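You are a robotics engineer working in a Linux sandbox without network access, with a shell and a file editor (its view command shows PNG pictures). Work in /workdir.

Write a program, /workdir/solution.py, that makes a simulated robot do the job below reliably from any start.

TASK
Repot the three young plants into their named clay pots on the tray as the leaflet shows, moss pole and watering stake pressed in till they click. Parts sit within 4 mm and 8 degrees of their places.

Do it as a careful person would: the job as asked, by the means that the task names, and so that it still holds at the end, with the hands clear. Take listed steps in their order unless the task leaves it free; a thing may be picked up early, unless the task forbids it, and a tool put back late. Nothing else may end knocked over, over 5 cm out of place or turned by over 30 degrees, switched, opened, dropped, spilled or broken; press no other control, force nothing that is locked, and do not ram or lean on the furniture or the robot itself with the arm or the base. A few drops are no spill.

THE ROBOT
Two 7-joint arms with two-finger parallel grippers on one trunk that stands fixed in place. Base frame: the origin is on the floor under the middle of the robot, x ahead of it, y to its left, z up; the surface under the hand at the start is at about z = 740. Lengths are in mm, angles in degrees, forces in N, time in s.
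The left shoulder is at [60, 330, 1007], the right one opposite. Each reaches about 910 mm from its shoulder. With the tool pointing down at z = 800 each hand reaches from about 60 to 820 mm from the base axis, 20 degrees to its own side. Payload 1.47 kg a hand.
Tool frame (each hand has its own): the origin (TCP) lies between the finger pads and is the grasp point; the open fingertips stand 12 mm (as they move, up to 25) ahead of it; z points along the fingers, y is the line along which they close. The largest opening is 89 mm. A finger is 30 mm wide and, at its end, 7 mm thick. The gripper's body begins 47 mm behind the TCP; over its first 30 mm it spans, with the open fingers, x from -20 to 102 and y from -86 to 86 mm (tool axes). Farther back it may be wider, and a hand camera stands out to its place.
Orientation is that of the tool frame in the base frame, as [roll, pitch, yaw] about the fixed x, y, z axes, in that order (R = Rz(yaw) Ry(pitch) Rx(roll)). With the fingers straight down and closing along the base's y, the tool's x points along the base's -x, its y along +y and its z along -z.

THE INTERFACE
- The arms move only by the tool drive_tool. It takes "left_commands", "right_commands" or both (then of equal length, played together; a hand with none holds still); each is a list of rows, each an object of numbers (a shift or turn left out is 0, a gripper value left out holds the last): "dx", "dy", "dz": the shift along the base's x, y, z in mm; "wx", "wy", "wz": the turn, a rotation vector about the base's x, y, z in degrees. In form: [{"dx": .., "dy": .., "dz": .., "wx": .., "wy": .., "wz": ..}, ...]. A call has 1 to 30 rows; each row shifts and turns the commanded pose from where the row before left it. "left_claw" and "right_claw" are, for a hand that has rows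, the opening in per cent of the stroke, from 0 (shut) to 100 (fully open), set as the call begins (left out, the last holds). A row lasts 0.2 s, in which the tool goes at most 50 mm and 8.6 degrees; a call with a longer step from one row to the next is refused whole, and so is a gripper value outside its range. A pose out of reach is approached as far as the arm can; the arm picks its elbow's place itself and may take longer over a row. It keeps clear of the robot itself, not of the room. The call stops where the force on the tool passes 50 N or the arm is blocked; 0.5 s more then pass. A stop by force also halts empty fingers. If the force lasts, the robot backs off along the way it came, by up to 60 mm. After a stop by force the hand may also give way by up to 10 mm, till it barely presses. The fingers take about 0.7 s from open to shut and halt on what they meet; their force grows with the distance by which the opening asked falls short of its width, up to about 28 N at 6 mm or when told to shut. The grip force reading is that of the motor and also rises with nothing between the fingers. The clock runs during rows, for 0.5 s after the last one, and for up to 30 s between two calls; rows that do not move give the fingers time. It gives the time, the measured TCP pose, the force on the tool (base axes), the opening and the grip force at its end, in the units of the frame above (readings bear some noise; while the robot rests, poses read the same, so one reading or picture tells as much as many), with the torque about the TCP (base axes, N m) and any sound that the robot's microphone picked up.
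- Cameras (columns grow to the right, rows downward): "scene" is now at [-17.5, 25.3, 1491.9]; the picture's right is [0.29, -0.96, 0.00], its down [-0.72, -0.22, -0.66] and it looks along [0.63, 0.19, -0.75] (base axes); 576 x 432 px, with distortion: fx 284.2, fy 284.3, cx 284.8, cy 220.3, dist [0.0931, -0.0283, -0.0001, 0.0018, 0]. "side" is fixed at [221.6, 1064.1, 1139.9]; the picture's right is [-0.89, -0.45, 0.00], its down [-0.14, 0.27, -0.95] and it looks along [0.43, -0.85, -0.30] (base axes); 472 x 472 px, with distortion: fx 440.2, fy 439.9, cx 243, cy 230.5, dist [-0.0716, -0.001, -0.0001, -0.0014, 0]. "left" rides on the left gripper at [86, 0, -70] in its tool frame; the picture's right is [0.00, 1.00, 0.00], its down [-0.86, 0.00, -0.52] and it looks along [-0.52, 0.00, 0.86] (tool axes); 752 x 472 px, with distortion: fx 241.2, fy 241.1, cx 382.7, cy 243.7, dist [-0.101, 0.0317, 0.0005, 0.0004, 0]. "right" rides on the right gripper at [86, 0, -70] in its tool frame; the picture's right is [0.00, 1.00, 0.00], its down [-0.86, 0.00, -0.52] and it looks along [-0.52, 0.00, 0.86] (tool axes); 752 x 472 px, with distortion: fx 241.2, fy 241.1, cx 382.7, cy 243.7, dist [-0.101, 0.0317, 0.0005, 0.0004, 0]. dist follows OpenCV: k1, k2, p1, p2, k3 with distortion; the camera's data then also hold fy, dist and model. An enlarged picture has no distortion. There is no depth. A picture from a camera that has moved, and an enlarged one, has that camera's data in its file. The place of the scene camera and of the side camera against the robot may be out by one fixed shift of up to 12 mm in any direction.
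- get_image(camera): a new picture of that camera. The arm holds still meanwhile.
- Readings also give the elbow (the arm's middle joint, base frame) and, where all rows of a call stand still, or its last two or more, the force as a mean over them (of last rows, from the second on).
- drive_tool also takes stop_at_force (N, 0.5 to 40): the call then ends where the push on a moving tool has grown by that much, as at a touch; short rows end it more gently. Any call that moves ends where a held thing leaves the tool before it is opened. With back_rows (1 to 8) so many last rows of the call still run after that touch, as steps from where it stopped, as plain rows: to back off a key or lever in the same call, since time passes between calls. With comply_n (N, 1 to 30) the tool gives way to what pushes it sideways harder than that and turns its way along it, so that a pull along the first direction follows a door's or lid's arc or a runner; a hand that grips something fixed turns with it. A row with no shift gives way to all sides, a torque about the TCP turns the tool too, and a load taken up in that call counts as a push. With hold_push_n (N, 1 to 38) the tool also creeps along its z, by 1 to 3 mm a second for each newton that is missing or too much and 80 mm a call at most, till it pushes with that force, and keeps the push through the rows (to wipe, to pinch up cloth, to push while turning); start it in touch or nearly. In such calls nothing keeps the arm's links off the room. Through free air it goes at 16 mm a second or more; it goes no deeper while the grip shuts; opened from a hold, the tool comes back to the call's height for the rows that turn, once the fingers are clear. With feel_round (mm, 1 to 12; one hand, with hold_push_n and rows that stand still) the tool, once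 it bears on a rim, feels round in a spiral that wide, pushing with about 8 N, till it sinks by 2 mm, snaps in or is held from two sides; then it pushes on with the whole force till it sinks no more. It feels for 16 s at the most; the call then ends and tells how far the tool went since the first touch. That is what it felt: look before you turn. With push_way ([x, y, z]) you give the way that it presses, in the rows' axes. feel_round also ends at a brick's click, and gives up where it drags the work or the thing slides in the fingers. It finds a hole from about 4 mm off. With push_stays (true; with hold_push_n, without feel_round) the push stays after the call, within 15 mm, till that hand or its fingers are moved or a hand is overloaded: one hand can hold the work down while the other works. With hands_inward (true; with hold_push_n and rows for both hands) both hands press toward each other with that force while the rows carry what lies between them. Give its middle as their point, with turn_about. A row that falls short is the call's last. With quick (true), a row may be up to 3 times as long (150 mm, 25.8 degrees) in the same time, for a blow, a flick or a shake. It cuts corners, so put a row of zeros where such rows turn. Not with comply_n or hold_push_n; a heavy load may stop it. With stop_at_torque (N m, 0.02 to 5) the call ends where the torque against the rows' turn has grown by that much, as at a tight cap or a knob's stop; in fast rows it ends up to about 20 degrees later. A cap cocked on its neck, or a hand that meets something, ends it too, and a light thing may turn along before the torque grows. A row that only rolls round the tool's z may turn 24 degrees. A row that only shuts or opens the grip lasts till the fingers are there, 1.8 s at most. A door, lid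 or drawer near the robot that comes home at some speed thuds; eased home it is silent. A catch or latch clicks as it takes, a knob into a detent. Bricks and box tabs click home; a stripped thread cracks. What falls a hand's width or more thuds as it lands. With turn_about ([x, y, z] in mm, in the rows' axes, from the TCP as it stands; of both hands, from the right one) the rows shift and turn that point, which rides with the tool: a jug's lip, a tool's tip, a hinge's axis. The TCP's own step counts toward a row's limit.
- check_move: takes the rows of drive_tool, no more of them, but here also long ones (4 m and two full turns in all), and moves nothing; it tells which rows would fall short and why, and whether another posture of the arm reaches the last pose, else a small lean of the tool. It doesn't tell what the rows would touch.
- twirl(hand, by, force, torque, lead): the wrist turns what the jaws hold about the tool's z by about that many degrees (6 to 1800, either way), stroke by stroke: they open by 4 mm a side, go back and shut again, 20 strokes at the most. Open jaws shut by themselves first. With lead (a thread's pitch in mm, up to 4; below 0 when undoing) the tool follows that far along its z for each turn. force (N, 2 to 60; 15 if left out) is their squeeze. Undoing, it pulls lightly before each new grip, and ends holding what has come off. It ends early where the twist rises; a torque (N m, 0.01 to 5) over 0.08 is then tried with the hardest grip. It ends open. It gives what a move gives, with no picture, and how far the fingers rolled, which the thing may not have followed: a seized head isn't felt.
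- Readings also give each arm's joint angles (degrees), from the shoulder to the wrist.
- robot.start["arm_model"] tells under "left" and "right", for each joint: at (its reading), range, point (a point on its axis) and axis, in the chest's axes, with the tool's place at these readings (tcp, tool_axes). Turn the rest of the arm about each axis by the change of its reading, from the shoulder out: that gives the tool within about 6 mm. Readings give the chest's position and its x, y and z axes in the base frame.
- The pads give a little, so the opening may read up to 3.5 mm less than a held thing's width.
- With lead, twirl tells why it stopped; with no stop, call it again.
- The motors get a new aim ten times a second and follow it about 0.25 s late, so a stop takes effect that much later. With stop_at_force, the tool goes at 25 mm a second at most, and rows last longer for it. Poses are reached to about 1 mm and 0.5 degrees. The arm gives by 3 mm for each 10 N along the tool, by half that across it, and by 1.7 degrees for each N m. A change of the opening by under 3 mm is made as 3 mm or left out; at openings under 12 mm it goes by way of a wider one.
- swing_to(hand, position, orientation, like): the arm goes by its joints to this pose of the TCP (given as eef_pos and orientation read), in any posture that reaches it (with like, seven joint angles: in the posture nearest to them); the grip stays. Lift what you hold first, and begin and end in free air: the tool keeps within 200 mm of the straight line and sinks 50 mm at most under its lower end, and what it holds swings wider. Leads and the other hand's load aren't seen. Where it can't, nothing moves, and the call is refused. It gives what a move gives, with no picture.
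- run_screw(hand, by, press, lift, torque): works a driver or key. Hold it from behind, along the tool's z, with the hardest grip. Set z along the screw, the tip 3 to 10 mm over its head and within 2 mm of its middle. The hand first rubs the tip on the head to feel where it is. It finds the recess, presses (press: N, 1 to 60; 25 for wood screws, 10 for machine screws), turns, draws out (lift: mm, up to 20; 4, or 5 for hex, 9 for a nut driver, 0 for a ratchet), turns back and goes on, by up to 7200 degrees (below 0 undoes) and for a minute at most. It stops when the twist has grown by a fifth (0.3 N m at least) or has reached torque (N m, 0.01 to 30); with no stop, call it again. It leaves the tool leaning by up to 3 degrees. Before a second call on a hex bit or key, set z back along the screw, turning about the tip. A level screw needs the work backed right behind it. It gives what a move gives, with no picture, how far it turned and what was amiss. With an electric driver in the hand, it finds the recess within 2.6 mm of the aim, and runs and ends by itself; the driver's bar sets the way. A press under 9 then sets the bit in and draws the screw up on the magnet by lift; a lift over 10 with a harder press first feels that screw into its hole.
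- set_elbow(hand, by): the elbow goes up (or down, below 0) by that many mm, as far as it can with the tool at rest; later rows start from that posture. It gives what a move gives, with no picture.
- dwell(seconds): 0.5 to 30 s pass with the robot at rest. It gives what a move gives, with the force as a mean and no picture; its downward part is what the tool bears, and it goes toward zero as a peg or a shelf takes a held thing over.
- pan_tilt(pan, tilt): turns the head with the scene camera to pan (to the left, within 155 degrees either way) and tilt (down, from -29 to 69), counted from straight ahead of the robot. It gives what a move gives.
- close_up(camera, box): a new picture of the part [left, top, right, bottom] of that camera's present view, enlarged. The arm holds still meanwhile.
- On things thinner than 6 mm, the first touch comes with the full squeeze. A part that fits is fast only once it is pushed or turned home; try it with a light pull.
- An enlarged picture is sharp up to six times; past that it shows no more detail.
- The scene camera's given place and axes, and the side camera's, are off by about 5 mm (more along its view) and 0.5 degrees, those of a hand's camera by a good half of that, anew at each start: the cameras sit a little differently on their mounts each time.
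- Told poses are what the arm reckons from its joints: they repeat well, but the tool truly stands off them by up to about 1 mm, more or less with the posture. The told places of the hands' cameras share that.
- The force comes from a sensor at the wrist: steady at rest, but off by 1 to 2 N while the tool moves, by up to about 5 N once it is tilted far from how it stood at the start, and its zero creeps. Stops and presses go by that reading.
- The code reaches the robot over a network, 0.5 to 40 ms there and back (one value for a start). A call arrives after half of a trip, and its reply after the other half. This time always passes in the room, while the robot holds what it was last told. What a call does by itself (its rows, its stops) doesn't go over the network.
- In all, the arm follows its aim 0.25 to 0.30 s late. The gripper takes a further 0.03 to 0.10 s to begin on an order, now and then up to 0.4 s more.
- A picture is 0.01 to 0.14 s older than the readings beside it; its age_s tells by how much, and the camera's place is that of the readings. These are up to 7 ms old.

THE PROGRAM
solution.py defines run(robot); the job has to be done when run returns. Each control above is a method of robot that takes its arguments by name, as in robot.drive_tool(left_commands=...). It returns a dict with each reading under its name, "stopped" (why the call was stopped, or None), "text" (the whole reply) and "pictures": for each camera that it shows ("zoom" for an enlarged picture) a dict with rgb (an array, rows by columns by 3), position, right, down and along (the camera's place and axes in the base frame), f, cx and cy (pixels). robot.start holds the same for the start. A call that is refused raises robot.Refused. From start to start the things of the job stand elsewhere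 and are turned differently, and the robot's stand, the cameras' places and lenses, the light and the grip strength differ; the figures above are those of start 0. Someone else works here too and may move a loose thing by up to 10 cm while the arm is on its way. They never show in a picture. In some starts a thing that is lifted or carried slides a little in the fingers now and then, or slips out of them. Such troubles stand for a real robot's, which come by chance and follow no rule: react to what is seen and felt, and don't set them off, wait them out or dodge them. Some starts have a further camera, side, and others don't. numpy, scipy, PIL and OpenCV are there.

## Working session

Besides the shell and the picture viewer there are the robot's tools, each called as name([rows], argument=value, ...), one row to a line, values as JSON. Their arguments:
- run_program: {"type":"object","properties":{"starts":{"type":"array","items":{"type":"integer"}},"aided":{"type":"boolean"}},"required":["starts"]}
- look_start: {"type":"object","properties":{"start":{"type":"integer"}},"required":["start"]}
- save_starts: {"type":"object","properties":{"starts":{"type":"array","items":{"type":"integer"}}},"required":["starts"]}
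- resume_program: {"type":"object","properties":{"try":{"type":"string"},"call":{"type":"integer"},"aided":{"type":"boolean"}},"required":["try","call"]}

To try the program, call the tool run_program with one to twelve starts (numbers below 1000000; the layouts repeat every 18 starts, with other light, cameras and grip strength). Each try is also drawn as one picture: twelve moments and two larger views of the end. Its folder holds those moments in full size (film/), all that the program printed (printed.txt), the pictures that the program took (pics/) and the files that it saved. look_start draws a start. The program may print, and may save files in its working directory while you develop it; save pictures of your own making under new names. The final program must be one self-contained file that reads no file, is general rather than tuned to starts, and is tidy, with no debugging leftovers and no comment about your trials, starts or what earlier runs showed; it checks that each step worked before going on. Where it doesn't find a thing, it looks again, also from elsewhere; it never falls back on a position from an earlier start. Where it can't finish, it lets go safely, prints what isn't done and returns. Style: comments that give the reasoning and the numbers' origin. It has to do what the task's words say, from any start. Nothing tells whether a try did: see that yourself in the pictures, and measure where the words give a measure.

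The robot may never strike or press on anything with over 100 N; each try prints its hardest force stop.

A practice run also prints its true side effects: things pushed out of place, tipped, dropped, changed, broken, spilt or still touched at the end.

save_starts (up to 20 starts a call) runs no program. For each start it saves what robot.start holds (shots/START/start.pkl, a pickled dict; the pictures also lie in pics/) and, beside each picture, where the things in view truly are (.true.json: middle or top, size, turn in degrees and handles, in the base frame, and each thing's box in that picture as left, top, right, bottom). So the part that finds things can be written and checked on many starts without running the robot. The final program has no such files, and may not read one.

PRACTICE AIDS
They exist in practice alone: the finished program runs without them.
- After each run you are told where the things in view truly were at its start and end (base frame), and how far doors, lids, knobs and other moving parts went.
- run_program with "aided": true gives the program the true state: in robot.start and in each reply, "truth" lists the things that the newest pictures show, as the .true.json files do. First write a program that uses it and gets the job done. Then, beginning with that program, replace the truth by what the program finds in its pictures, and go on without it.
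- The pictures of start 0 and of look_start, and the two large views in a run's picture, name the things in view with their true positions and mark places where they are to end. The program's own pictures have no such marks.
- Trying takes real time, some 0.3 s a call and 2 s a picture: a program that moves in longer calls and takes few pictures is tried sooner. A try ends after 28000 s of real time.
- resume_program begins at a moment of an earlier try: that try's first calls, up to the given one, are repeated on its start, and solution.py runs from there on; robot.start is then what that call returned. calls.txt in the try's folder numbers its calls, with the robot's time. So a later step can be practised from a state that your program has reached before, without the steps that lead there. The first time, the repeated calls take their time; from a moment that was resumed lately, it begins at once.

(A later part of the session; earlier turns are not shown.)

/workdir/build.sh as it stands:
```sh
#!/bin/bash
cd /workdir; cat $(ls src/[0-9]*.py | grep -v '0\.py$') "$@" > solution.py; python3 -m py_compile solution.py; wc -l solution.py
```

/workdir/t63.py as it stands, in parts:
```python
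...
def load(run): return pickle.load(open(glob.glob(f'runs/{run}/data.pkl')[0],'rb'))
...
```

```bash
cd /workdir && ls runs/044_start78/pics/*.png | sed 's/.*\///' | tr '\n' ' '; echo; wc -l runs/044_start78/calls.txt; head -5 runs/044_start78/calls.txt | cut -c1-200; cat sh.py; cat dev.py | head -40
```

```text
000_left.png 000_right.png 000_scene.png 000_side.png 007_left.png 011_left.png 016_right.png 020_scene.png 021_zoom.png 022_zoom.png 023_zoom.png 028_left.png 031_left.png 034_left.png 036_left.png 043_left.png 048_left.png 051_left.png 056_right.png 063_left.png 065_left.png 068_left.png 075_left.png 082_left.png 088_left.png 091_left.png 095_left.png 099_left.png 106_left.png 111_left.png 114_left.png 117_left.png 122_left.png 131_left.png 136_left.png 138_left.png 142_left.png 148_left.png 154_left.png 160_scene.png 161_zoom.png 162_zoom.png 163_zoom.png 167_left.png 170_left.png 173_left.png 177_left.png 179_left.png 186_left.png 191_left.png 193_left.png 196_left.png 200_left.png 202_left.png 209_left.png 214_left.png 216_left.png 220_left.png 224_left.png 226_left.png 232_left.png 236_left.png 240_left.png 243_left.png 248_left.png 251_left.png 260_left.png 264_left.png 268_left.png 272_left.png 276_left.png 281_left.png 287_left.png 290_left.png 294_left.png 298_left.png 301_left.png 307_left.png 311_left.png 313_left.png 317_left.png 322_left.png 324_left.png 330_left.png 338_right.png 341_right.png 346_right.png 352_right.png 360_right.png 367_left.png 371_left.png 375_left.png 379_left.png 382_left.png 389_left.png 395_left.png 398_left.png 402_right.png 407_left.png 410_left.png 414_left.png 418_left.png 422_left.png 428_left.png 431_left.png 435_right.png 440_left.png 443_left.png 447_left.png 451_left.png 457_left.png 463_left.png 466_left.png 469_left.png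 473_left.png 478_left.png 482_left.png 484_left.png 488_left.png 492_left.png 494_left.png 499_left.png 503_left.png 506_left.png 510_left.png 514_left.png 519_left.png 528_left.png 532_left.png 535_left.png 539_left.png 543_left.png 545_left.png 551_left.png 555_left.png 558_left.png 562_right.png 
516 runs/044_start78/calls.txt
1 1.8 s drive_tool
2 5.0 s swing_to
3 6.4 s drive_tool
4 9.7 s swing_to
5 10.4 s drive_tool
from rectv import *
def load(run): return pickle.load(open(sorted(glob.glob(f'runs/{run}*/data.pkl'),key=len)[0],'rb'))
if __name__=='__main__':
    D=load(sys.argv[1])
    if len(sys.argv)==2:
        print([(i,d['tag'],d['cam'][0],d['thing']) for i,d in enumerate(D['data'])])
    else:
        ims=[]
        for i in sys.argv[2:]:
            d=D['data'][int(i)]; im=np.ascontiguousarray(d['pic']['rgb']).copy(); cv2.putText(im,f"{i} {d['tag']}",(5,18),0,.6,(255,255,0),2); ims.append(im)
        sheet('a.png',ims,2)
import glob,json,pickle,os,sys,time
for _f in sorted(glob.glob('/workdir/src/[0-9]*.py')):
    if not _f.endswith('0.py'): exec(compile(open(_f).read(),_f,'exec'))
np.set_printoptions(precision=2,suppress=True,linewidth=170)
def lean_of(T): return np.degrees(np.arccos(np.clip(T[2, 2], -1, 1)))
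def loadpic(f):
    c=json.load(open(f[:-4]+'.json')); c['rgb']=cv2.imread(f)[...,::-1]; return c
def start(s): return pickle.load(open(f'/workdir/shots/{s}/start.pkl','rb'))
def toolof(r,h): return pose(r[h+'_eef_pos'],Rotation.from_euler('xyz',r[h+'_orientation'],degrees=True).as_matrix())
def save(f,rgb): cv2.imwrite(f,np.clip(rgb,0,255).astype('u1')[...,::-1])
```

View /workdir/runs/044_start78/film.png

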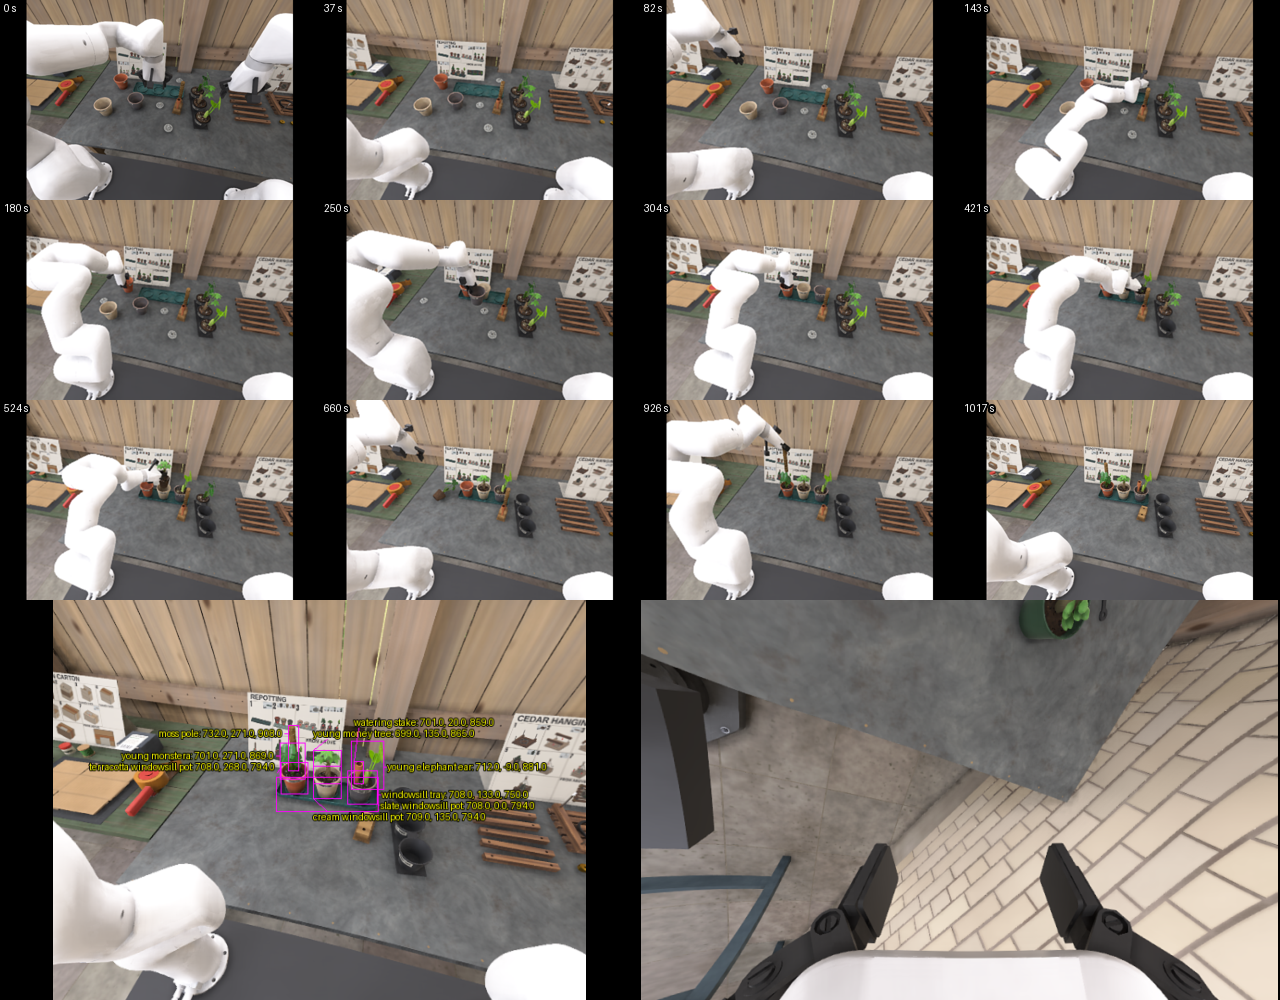

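```bash
cd /workdir && cat > m1.py <<'E'
import sys,cv2,numpy as np,glob
d=sys.argv[1]; ims=[]
for n in sys.argv[3:]:
    f=glob.glob(f'runs/{d}/pics/{int(n):03d}_*.png')[0]; im=cv2.imread(f); im=cv2.resize(im,(640,int(640*im.shape[0]/im.shape[1]))); cv2.putText(im,n,(5,20),0,.7,(0,255,255),2); ims.append(im)
c=int(sys.argv[2]); h=max(i.shape[0] for i in ims); ims=[np.pad(i,((0,h-i.shape[0]),(0,0),(0,0))) for i in ims]
while len(ims)%c: ims.append(0*ims[0])
cv2.imwrite('a.png',np.vstack([np.hstack(ims[i:i+c]) for i in range(0,len(ims),c)]))
E
python3 m1.py 044_start78 2 21 161 162 163; ls runs/044_start78/film
```

```text
00_0s.png
01_37s.png
02_82s.png
03_143s.png
04_180s.png
05_250s.png
06_304s.png
07_421s.png
08_524s.png
09_660s.png
10_926s.png
11_1017s.png
```

View /workdir/a.png

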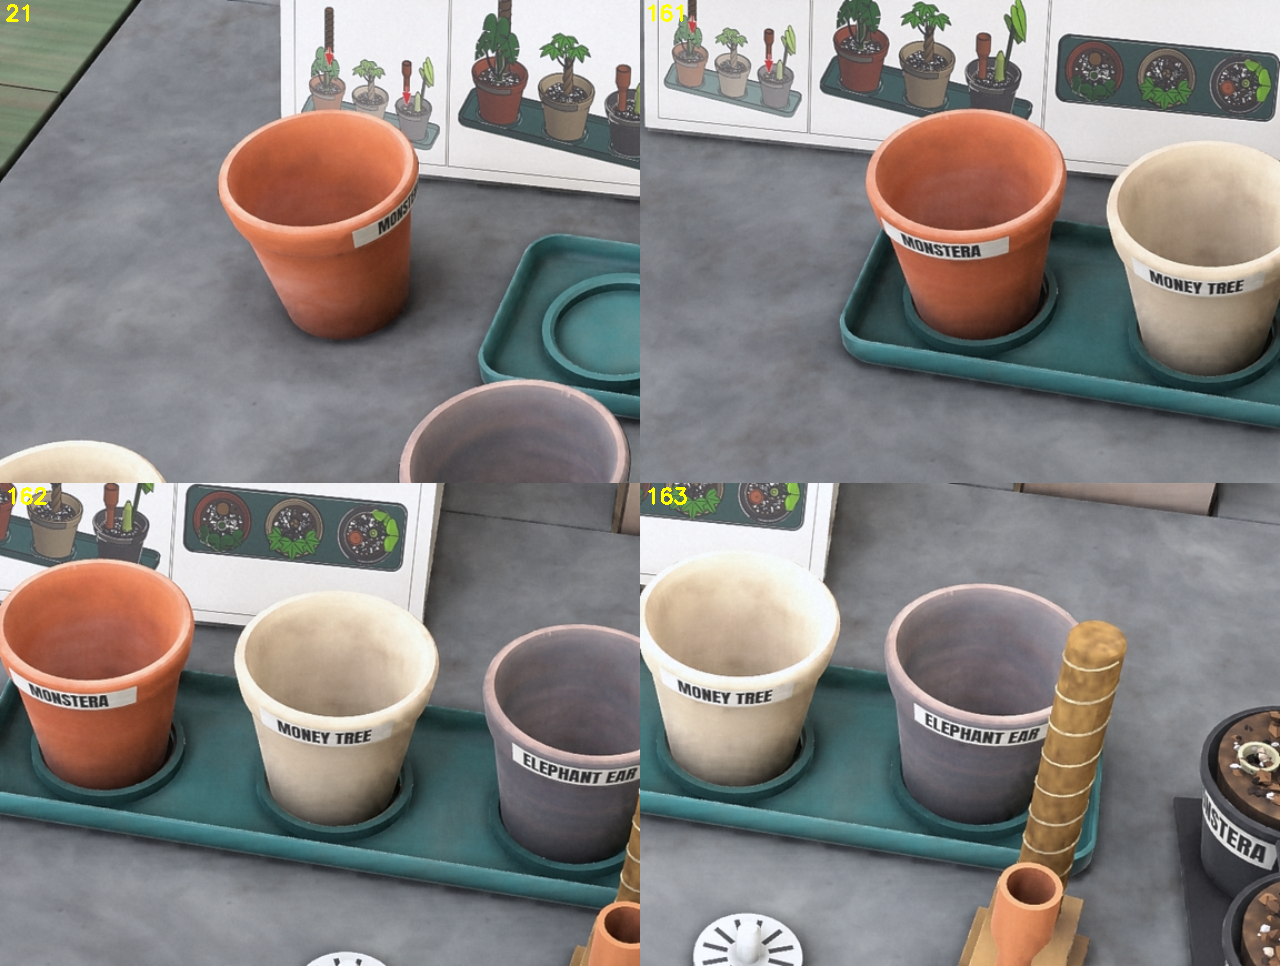

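```bash
cd /workdir && python3 m1.py 044_start78 3 382 389 407 410 418 422 428 447 451 457 469 478 ; sed -n 330,450p runs/044_start78/calls.txt | tr '\n' ';' | sed 's/drive_tool/d/g' | cut -c1-2500
```

```text
330 620.6 s d;331 624.1 s d;332 624.1 s get_image;333 625.2 s d;334 626.3 s d;335 628.7 s d;336 628.7 s get_image;337 629.8 s d;338 633.2 s d;339 635.3 s d;340 635.4 s get_image;341 637.3 s d;342 638.8 s d;343 638.8 s get_image;344 642.1 s d;345 643.7 s d;346 645.5 s d;347 650.7 s d;348 651.8 s d;349 653.3 s dwell;350 653.4 s get_image;351 656.6 s d;352 659.8 s swing_to;353 660.8 s swing_to;354 661.7 s d;355 661.8 s get_image;356 664.4 s swing_to;357 665.9 s d;358 665.9 s get_image;359 669.3 s swing_to;360 673.1 s swing_to;361 674.3 s d;362 674.3 s get_image;363 707.4 s swing_to;364 710.2 s swing_to;365 713.4 s d;366 713.4 s get_image;367 715.0 s d;368 718.5 s d;369 718.5 s get_image;370 719.6 s d;371 721.3 s d;372 723.7 s d;373 723.7 s get_image;374 725.6 s d;375 728.0 s d;376 730.4 s d;377 730.4 s get_image;378 734.4 s d;379 735.3 s d;380 736.8 s dwell;381 736.8 s get_image;382 740.7 s d;383 743.1 s swing_to;384 744.1 s swing_to;385 744.9 s d;386 744.9 s get_image;387 746.9 s swing_to;388 747.6 s d;389 747.6 s get_image;390 751.6 s swing_to;391 754.7 s swing_to;392 755.4 s d;393 755.4 s get_image;394 789.2 s swing_to;395 791.9 s swing_to;396 795.0 s d;397 795.1 s get_image;398 796.3 s d;399 799.8 s d;400 799.9 s get_image;401 801.0 s d;402 802.7 s d;403 805.1 s d;404 805.1 s get_image;405 806.9 s d;406 809.2 s d;407 811.4 s d;408 811.4 s get_image;409 812.6 s d;410 813.6 s d;411 817.0 s d;412 817.9 s d;413 821.5 s d;414 821.5 s get_image;415 831.6 s d;416 834.2 s swing_to;417 835.8 s swing_to;418 838.0 s d;419 838.0 s get_image;420 839.2 s d;421 842.9 s d;422 843.0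 s get_image;423 844.8 s d;424 847.2 s d;425 847.2 s get_image;426 848.4 s d;427 850.7 s d;428 852.8 s d;429 852.8 s get_image;430 854.1 s d;431 857.6 s d;432 858.5 s d;433 862.3 s d;434 862.3 s get_image;435 864.9 s d;436 867.4 s swing_to;437 869.7 s d;438 869.7 s get_image;439 873.5 s d;440 873.5 s get_image;441 874.8 s d;442 877.1 s d;443 877.1 s get_image;444 878.3 s d;445 880.4 s d;446 882.1 s d;447 882.1 s get_image;448 885.9 s d;449 885.9 s get_image;450 887.1 s d;
```

View /workdir/a.png

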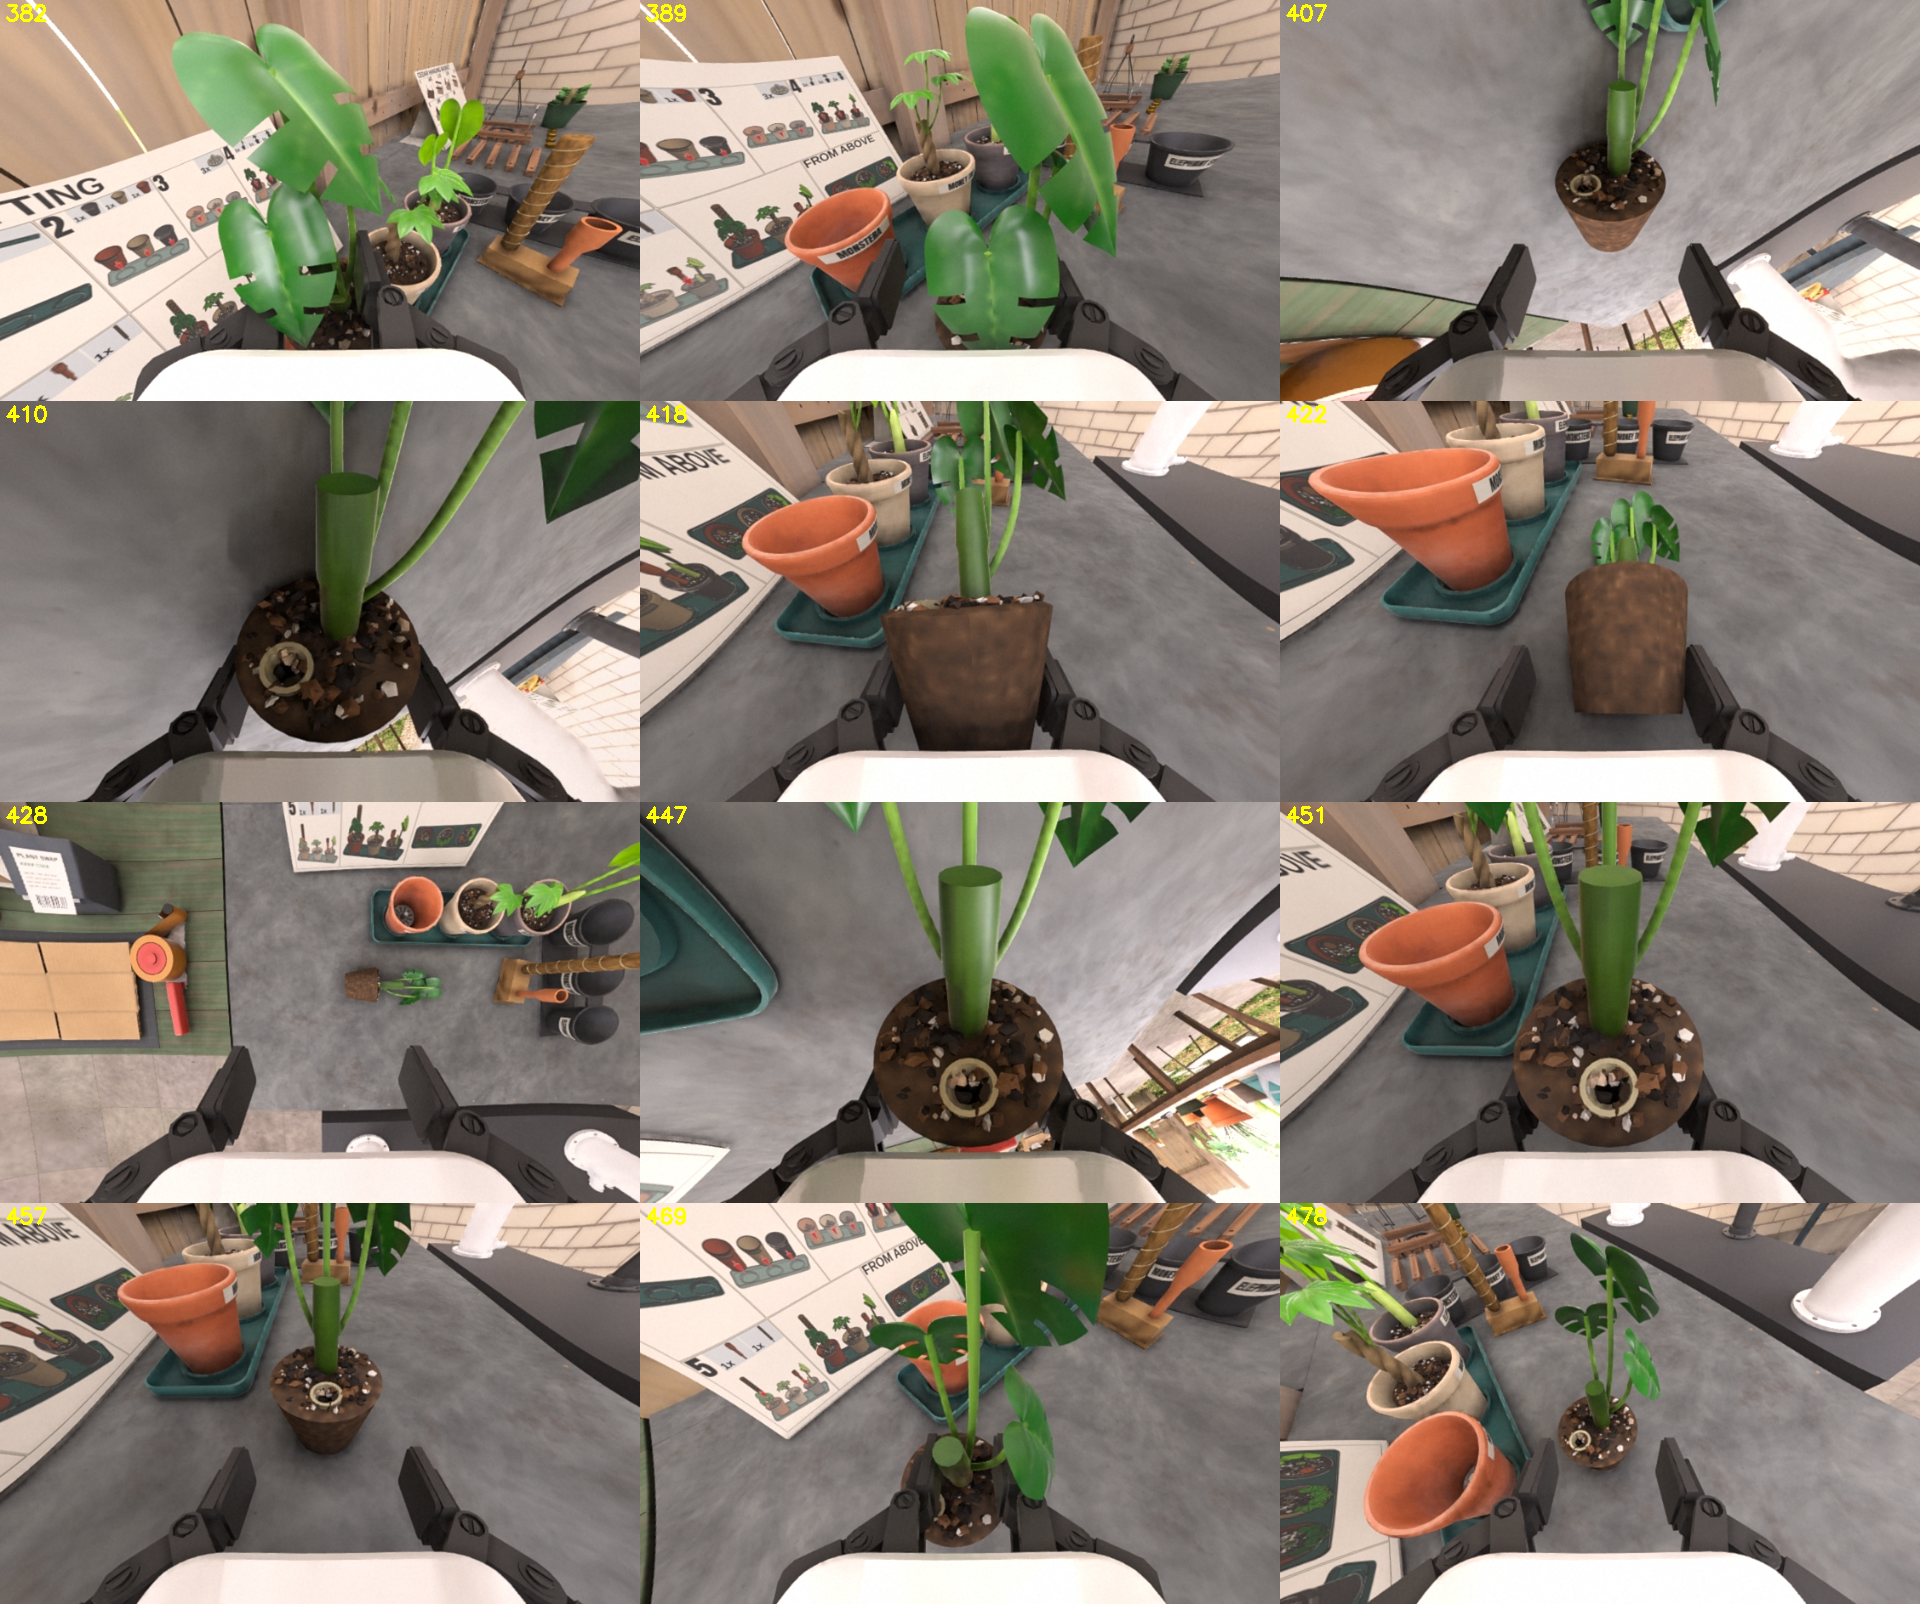

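```bash
cd /workdir && python3 m1.py 044_start78 3 367 371 375 379 382 389; for s in 79 81 82 86; do echo $s; cat runs/044_start$s/printed.txt; done; cat src/70_plans.py
```

```text
79
Looking again, as the money tree did not come along as it was taken.
All three plants are repotted.
81
Looking again, as the fingers met something on their way to the slate pot.
Looking again, as the monstera slid down in the fingers.
Looking again, as no free way to carry the monstera.
All three plants are repotted.
82
Looking again, as the cream pot is not where it was.
Looking again, as the money tree is not where it was.
Looking again, as the fingers met something on their way to the money tree.
Looking again, as the money tree is not where it was.
Looking again, as the money tree did not come along as it was taken.
Looking again, as the monstera slid down in the fingers.
All three plants are repotted.
86
Looking again, as the moss pole does not sit in its place.
Looking again, as the monstera is not where it was.
All three plants are repotted.


# ---------------------------------------------------------------- choosing a grip

class Bench:
    """The parts as last seen, and the fixed things round them."""

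    def __init__(self):
        self.tray, self.pack, self.block, self.leaflet = Tray(), Pack(), Block(), Leaflet()
        self.pots = [Pot("terracotta pot", 25), Pot("cream pot", 29), Pot("slate pot", 33)]
        self.discs = [Disc(f"drain disc for the {pot.name}") for pot in self.pots]
        self.plants = make_plants()
        self.canes = [Cane("moss pole", [(12.15, 35), (12.15, 222)], 205.0),
                      Cane("watering stake", [(8.25, 32), (8.25, 76), (14.1, 94), (14.1, 124)], 70.0)]
        self.things = [self.tray, self.pack, self.block, *self.pots, *self.discs, *self.plants, *self.canes, self.leaflet]
        # The robot's columns and mast with the margin that it keeps, the fence, and the neighbours' kits.
        self.fixed = [lathe([(90, 740), (90, 1090), (0, 1090)], (60, y), 14) for y in (330, -330)] + [
            lathe([(70, 740), (70, 1550)], (-60, 0), 14), sheet((945, -900, BENCH), (0, 1800, 0), (0, 0, 700), 15),
            sheet((835, -370, BENCH), (0, -400, 0), (110, 0, 270), 12), slab((665, -425), 330, 230, 25),
            slab((665, -690), 330, 300, 150), slab((620, 940), 440, 300, 150)]

    def space(self, without=(), extra=()):
        parts = [thing.points() for thing in self.things if thing.T is not None and thing not in without]
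        return Space(self.fixed + parts + list(extra), BENCH)

    def home(self, thing):
        """The part that takes the thing, and the thing's pose in it, as the leaflet shows."""
        if thing in self.pots:
            return self.tray, self.tray.ring(self.pots.index(thing) - 1)
        if thing in self.canes:
            plant = self.plants[2 * self.canes.index(thing)]
            return plant, plant.T @ pose((*Plant.SOCKET, Plant.SEAT))
        pot = self.pots[(self.discs + self.plants).index(thing) % 3]
        height = Pot.FLOOR + Disc.THICK * (thing in self.plants)
        return pot, upright(*pot.at + height * UP, yaw_of(self.tray.T) + 110 * (thing is self.plants[2]))

    def due(self, thing):
        """The thing's pose if all the parts under it sat exactly in their places."""
        holder, place = self.home(thing)
        if holder in self.plants:
            return self.due(holder) @ inverse(holder.T) @ place
        return shifted(place, (self.due(holder) - holder.T)[:3, 3]) if holder in self.pots else place

    def is_home(self, thing, distance=8.0, angle=12.0):
        """A disc's or cane's yaw is set as it is put in, and not judged afterward."""
        if any(part.T is None for part in (thing, self.tray, *self.pots, *(self.plants if thing in self.canes else ()))):
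            return False
        return norm(thing.at - self.home(thing)[1][:3, 3]) < distance and (len(thing.turns) > 2 or abs(self.skew(thing)) <= angle)

    def skew(self, thing):
        return wrap(yaw_of(thing.T) - yaw_of(self.home(thing)[1]), 360 / len(thing.turns))

    def cane_in(self, plant):
        return next((cane for cane in self.canes if self.is_home(cane) and self.home(cane)[0] is plant), None)


class Move:
    """One part carried by one hand: the tool's pose in the part's frame, where the part is taken and set down,
    and the ways (in the tool's frame) by which the open hand comes and leaves. A final move takes it home."""

    def __init__(self, hand, thing, k, source, target, way_in, way_out):
        self.hand, self.thing, self.k, self.source, self.target = hand, thing, k, source, target
        self.grip, self.width, _ = (column[k] for column in thing.grip_table())
        self.gape, self.release = np.minimum(self.width + np.array(thing.slack), Hand.STROKE)
        self.way_in, self.way_out, self.descent, self.final = way_in, way_out, None, True
        self.pick = (hand, k, source.tobytes())

    def pick_poses(self):
        grasp = self.source @ self.grip
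        return [grasp @ pose(self.way_in), grasp, shifted(grasp, self.thing.lift_at(self.source) * UP)]

    def put_poses(self):
        seat = self.target @ self.grip
        return [shifted(seat, self.thing.lift_at(self.target) * UP), seat, seat @ pose(self.way_out)]


class Planner:
    WAY, LEAST_GAP, FAIR = 70.0, 2.0, 14.0

    def __init__(self, bench, thing):
        self.bench, self.thing = bench, thing
        self.grips, self.widths, self.dislike = thing.grip_table()
        self.usual = np.flatnonzero(np.isfinite(self.dislike))
        self.others, self.own = bench.space(without=[thing]), Space([thing.cloud], -1000)
        # What has been worked out already, and the picks that no way leads down to.
        self.known, self.cut_off = {}, set()
        # Free spots on the bench, for all but a cane, which can't stand by itself.
        grid = np.array([(x, y, BENCH) for x in (420, 490, 560, 630, 700) for y in range(-250, 620, 70)])
        columns = np.array([[(x, y, BENCH + z, 60) for z in (30, 130, 230)] for x, y, _ in grid])
        self.spots = [upright(*spot, yaw) for spot in grid[self.others.gaps(columns, floor=False) > 20]
                      for yaw in range(0, 360, 30 if thing.round else 20) if not isinstance(thing, Cane)]

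    def spots_nearby(self):
        spots = [upright(*T[:3, 3], yaw_of(self.thing.T)) for T in self.spots if yaw_of(T) == 0]
        return sorted(spots, key=lambda T: norm(T[:3, 3] - self.thing.at))[:5]

    def sweep(self, space, tool, shift, balls):
        """The least gap along a straight move: roughly first, then, as leaves are thin, every 5 mm."""
        for spacing in (24, 5):
            tools = np.tile(tool, (int(norm(shift) / spacing) + 2, 1, 1))
            tools[:, :3, 3] += np.linspace(np.zeros(3), shift, len(tools))
            gap = space.gaps(placed(tools, balls)).min()
            if not self.LEAST_GAP <= gap < 18:
                break
        return gap

    def access(self, k, T, leaving):
        """With the part at T: the least gap round the hand at grip k, on its best way to it, and that way."""
        grip, gape = self.grips[k], min(self.widths[k] + self.thing.slack[leaving], Hand.STROKE)
        key = (np.round(T @ grip, 2) + 0.0).tobytes(), gape
            opened, shut = hand_balls(gape), hand_balls(self.widths[k])
            gap, best = self.others.gaps(placed(T @ grip, opened))[0], (-1.0, None)
            if gap >= self.LEAST_GAP:
                gap = min(gap, self.sweep(self.others, T @ grip, self.thing.lift_at(T) * UP, shut))
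            if gap >= self.LEAST_GAP:
                for way in self.WAY * unit(np.array([-grip[:3, 2], UP - grip[:3, 2], -grip[:3, 2] * (1, 1, 0.01), UP])):
                    least = min(gap, self.sweep(self.own, grip, way, opened),
                                self.sweep(self.others, T @ grip, T[:3, :3] @ way, opened))
                    if least > best[0] + 1.0:
                        best = (least, way @ grip[:3, :3])
                    if least > min(gap - 1, 7):
                        break
            self.known[key] = best

    def comfort(self, hand, places, which):
        """For [place, grip of which, bend of the wrist]: the arm's cost there or lifted off it, and joints 5 and 7."""
        low, high = np.split(self.postures(hand, [*places, *(shifted(T, self.thing.lift_at(T) * UP) for T in places)], which), 2)
        low[..., 0] = np.maximum(low[..., 0], high[..., 0])
        return low

    def postures(self, hand, places, which):
        """The cost is inf where the arm can't reach or its links would touch something."""
        tools = (np.array(places)[:, None] @ self.grips[which][None]).reshape(-1, 4, 4)
        # On a round part many pairs of place and grip come to the same pose of the tool.
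        _, first, same = np.unique(np.round(tools, 2).reshape(-1, 16) + 0.0, axis=0, return_index=True, return_inverse=True)
        tools = tools[first]
        table = np.tile([np.inf, 0, 0], (len(tools), 2, 1))
        flange = tools[:, :3, 3] - norm(hand.kinematics.hand) * tools[:, :3, 2]
        near = np.flatnonzero(np.linalg.norm(flange - hand.kinematics.shoulder, axis=1) < hand.kinematics.stretch + 80)
        for part in np.array_split(near, len(near) // 500 + 1) if len(near) else ():
            q, elbows, wrists, forearms, cost = hand.kinematics.best(tools[part], 12.0)
            fine = np.nonzero(np.isfinite(cost))
            if len(fine[0]):
                links = arm_balls(tools[part[fine[0]]], elbows[fine], wrists[fine], forearms[fine])
                cost[fine] = np.where(self.others.gaps(links) > 8, cost[fine], np.inf)
            table[part] = np.stack([cost, q[..., 4], q[..., 6]], -1)
        return table[same.ravel()].reshape(len(places), -1, 2, 3)

    @staticmethod
    def effort(a, b):
        """The cost of going between two entries of comfort. A wrist that has to turn far runs into its stops."""
        return (a[..., 0] + b[..., 0] + np.sum(((a[..., 1:] - b[..., 1:]) / 130) ** 4, -1)).min(-1)

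    @staticmethod
    def tightness(gap):
        return (max(10.0 - gap, 0.0) / 3.5) ** 2

    def moves(self, hands, source, targets, enough=25):
        """The best moves from source to any of the targets, as (cost, move)."""
        candidates = []
        for hand, extra in hands:
            first = self.comfort(hand, [source], np.arange(len(self.grips)))[0]
            which = np.flatnonzero(np.isfinite(first[..., 0].min(1) + self.dislike))
            if len(which):
                turn = np.array([wrap(yaw_of(target) - yaw_of(source)) / 150 for target in targets]) ** 2
                cost = self.effort(first[which], self.comfort(hand, targets, which)) + self.dislike[which] + extra + turn[:, None]
                candidates += [(cost[j, i], hand, which[i], j) for j, i in zip(*np.nonzero(np.isfinite(cost)))]
        found = []
        for cost, hand, k, j in sorted(candidates, key=lambda entry: entry[0]):
            if len(found) >= enough and (cost > found[0][0] or len(found) >= 6 * enough):
                break
            gap_in, way_in = self.access(k, source, False)
            if gap_in >= self.LEAST_GAP:
                gap_out, way_out = self.access(k, targets[j], True)
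                if gap_out >= self.LEAST_GAP:
                    move = Move(hand, self.thing, k, source, targets[j], way_in, way_out)
                    found.append((cost + self.tightness(gap_in) + self.tightness(gap_out), move))
                    found.sort(key=lambda entry: entry[0])
        return found

    def usable(self, hands, places, leaving, count):
        """The count best grips at any of the places, as (cost of the grip, hand, k, its entry of comfort)."""
        candidates, found = [], []
        for hand, extra in hands:
            table = self.comfort(hand, places, self.usual)
            cost = table[..., 0].min(-1) + self.dislike[self.usual] + extra
            candidates += [(cost[j, k], hand, k, j, table[j, k]) for j, k in zip(*np.nonzero(np.isfinite(cost)))]
        for cost, hand, k, j, entry in sorted(candidates, key=lambda entry: entry[0]):
            gap, _ = self.access(k, places[j], leaving)
            if gap >= self.LEAST_GAP and not any(other[1:3] == (hand, k) for other in found):
                found.append((cost - entry[:, 0].min() + self.tightness(gap), hand, k, entry))
            if len(found) == count:
                break
        return found

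    def on_spots(self, hand, k):
        """The entries of comfort for grip k at every free spot."""
        if (hand, k) not in self.known:
            self.known[hand, k] = self.comfort(hand, self.spots, [k])[:, 0]
        return self.known[hand, k]

    def stopovers(self, hands, source, targets, stops):
        """Moves to a free spot from which the part should reach a target with stops - 1 further stopovers,
        as (cost of the whole chain, move), the cheapest first."""
        starts, ends = self.usable(hands, [source], False, 14), self.usable(hands, targets, True, 14)
        if not (self.spots and starts and ends):
            return
        first, last = (np.array([cost + self.effort(entry, self.on_spots(hand, k)) for cost, hand, k, entry in grips])
                       for grips in (starts, ends))
        rest = last.min(0)
        if stops > 1:
            tables = [self.on_spots(hand, k) for hand, _ in hands for k in self.usual[::len(self.usual) // 8 + 1]]
            near = np.argsort(rest)[:60]
            rest = np.min([(self.effort(table[:, None], table[None, near]) + rest[near]).min(1) for table in tables], 0)
        way = sum(np.array([norm(spot[:3, 3] - T[:3, 3]) for spot in self.spots]) for T in (source, targets[0]))
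        rest = rest + way / 400
        for j in np.argsort(first.min(0) + rest)[:80]:
            for i in np.argsort(first[:, j])[:3]:
                _, hand, k, _ = starts[i]
                gap, way_out = self.access(k, self.spots[j], True)
                move = Move(hand, self.thing, k, source, self.spots[j], self.access(k, source, False)[1], way_out)
                if np.isfinite(first[i, j] + rest[j]) and gap >= self.LEAST_GAP and move.pick not in self.cut_off:
                    yield first[i, j] + rest[j], move
                    break

    def turnable(self, move):
        """A quick test of the joints alone, before the costly one."""
        kinematics, (_, grasp, lifted), (above, seat, _) = move.hand.kinematics, move.pick_poses(), move.put_poses()
        for posture in kinematics.postures(grasp):
            for whole in level_legs(lifted, above):
                middle = whole.at([0.5])[0]
                for bow, rise in ((70, 50), (-30, 140)):
                    top = shifted(middle, bow * unit((kinematics.shoulder - middle[:3, 3]) * (1, 1, 0)) + rise * UP)
                    legs = chain_of([grasp, lifted, top, above, seat], True)
                    if kinematics.follow(posture, np.concatenate([leg.steps(35, 8) for leg in legs])) is not None:
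                        return True
        return False

    def rehearsed(self, move, ease=0.0):
        """True if the arm can be led through the whole move, from free air back to free air."""
        if not (ease or self.turnable(move)):
            return False
        kinematics, pick, put = move.hand.kinematics, move.pick_poses(), move.put_poses()
        before, after = (Router(kinematics, self.bench.space([self.thing], [apply(T, self.thing.cloud)]), hand_balls(gape), ease)
                         for T, gape in ((move.source, move.gape), (move.target, move.release)))
        load = placed(inverse(move.grip), self.thing.balls)[0]
        loaded = Router(kinematics, self.others, np.vstack([hand_balls(move.width), load]), ease)
        for move.descent in before.descents(pick):
            _, angles = loaded.carry(move.descent[2], pick[2], put[0], put[1:])
            if angles is not None and any(True for _ in after.climbs(angles, put[2])):
                return True
        if move.descent is None:
            self.cut_off.add(move.pick)
        return False

    def renewed(self, move):
        """True if a move planned earlier still works, now that the part stands where it does."""
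        move.source = self.thing.T
        gap, move.way_in = self.access(move.k, move.source, False)
        return gap >= self.LEAST_GAP and any(self.rehearsed(move, ease) for ease in (0.0, 0.5))

    def chain(self, hands, source, targets, stops, limit, tries):
        """A rehearsed list of moves with that many stopovers and a cost under limit, or an empty one."""
        moves = self.stopovers(hands, source, targets, stops) if stops else self.moves(hands, source, targets, tries)
        for cost, move in islice((entry for entry in moves if entry[1].pick not in self.cut_off), tries):
            if cost < limit and self.rehearsed(move):
                move.final = not stops
                rest = self.chain(hands, move.target, targets, stops - 1, limit, 4) if stops else []
                if rest or not stops:
                    return [move] + rest
        return []

    def choose(self, hands, targets):
        """The moves that take the part to one of the targets. A stopover is better than a cramped grip."""
        for stops, limit in ((0, self.FAIR), (1, 2 * self.FAIR), (0, np.inf), (2, np.inf), (1, np.inf)):
            moves = self.chain(hands, self.thing.T, targets, stops, limit, 20)
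            if moves:
                return moves
        return []
```

View /workdir/a.png

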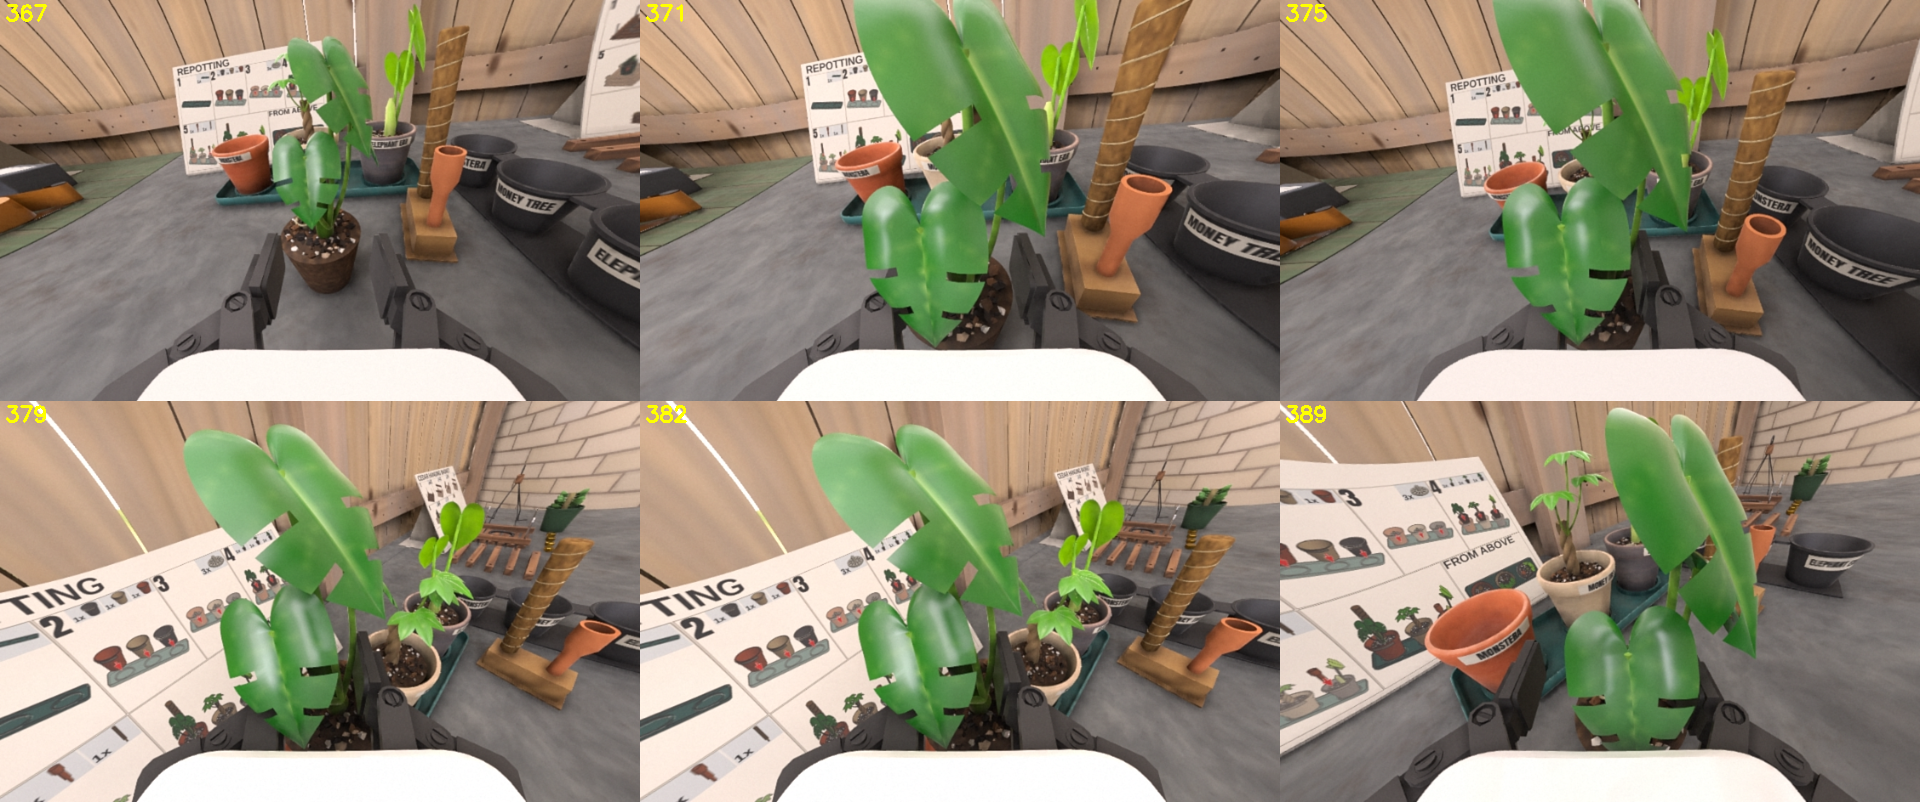

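```bash
cd /workdir && cat > t69.py <<'E'
import pickle,glob,sys,numpy as np
def w(a,p): return (a+p/2)%p-p/2
for f in sorted(sum((glob.glob(f'runs/{a}*/data.pkl') for a in sys.argv[1:]),[])):
    D=pickle.load(open(f,'rb'))['data']
    last=max(i for i,d in enumerate(D) if d['tag']=='label')
    out=[]
    for n in ('terracotta w','cream w','slate w'):
        s=[(i,w(t['yaw']+90,180)) for i,d in enumerate(D) for t in d['truth'] if n in t['name']]
        ty=[w(t['yaw']+90,180) for d in D for t in d['truth'] if 'tray' in t['name'] and 'windowsill' in t['name']][-1]
        a=[y for i,y in s if i<=last][-1]; b=s[-1][1]
        out.append('%+d>%+d'%(a-ty,b-ty))
    print(f[5:-9],*out)
E
python3 t69.py 03[5-9] 04 | column -c 160; cp -r src src_old9; ./build.sh log_tail.py
```

```text
2312 solution.pybash: column: command not found
Traceback (most recent call last):
  File "/workdir/t69.py", line 5, in <module>
    last=max(i for i,d in enumerate(D) if d['tag']=='label')
ValueError: max() iterable argument is empty
Exception ignored on flushing sys.stdout:
BrokenPipeError: [Errno 32] Broken pipe
```

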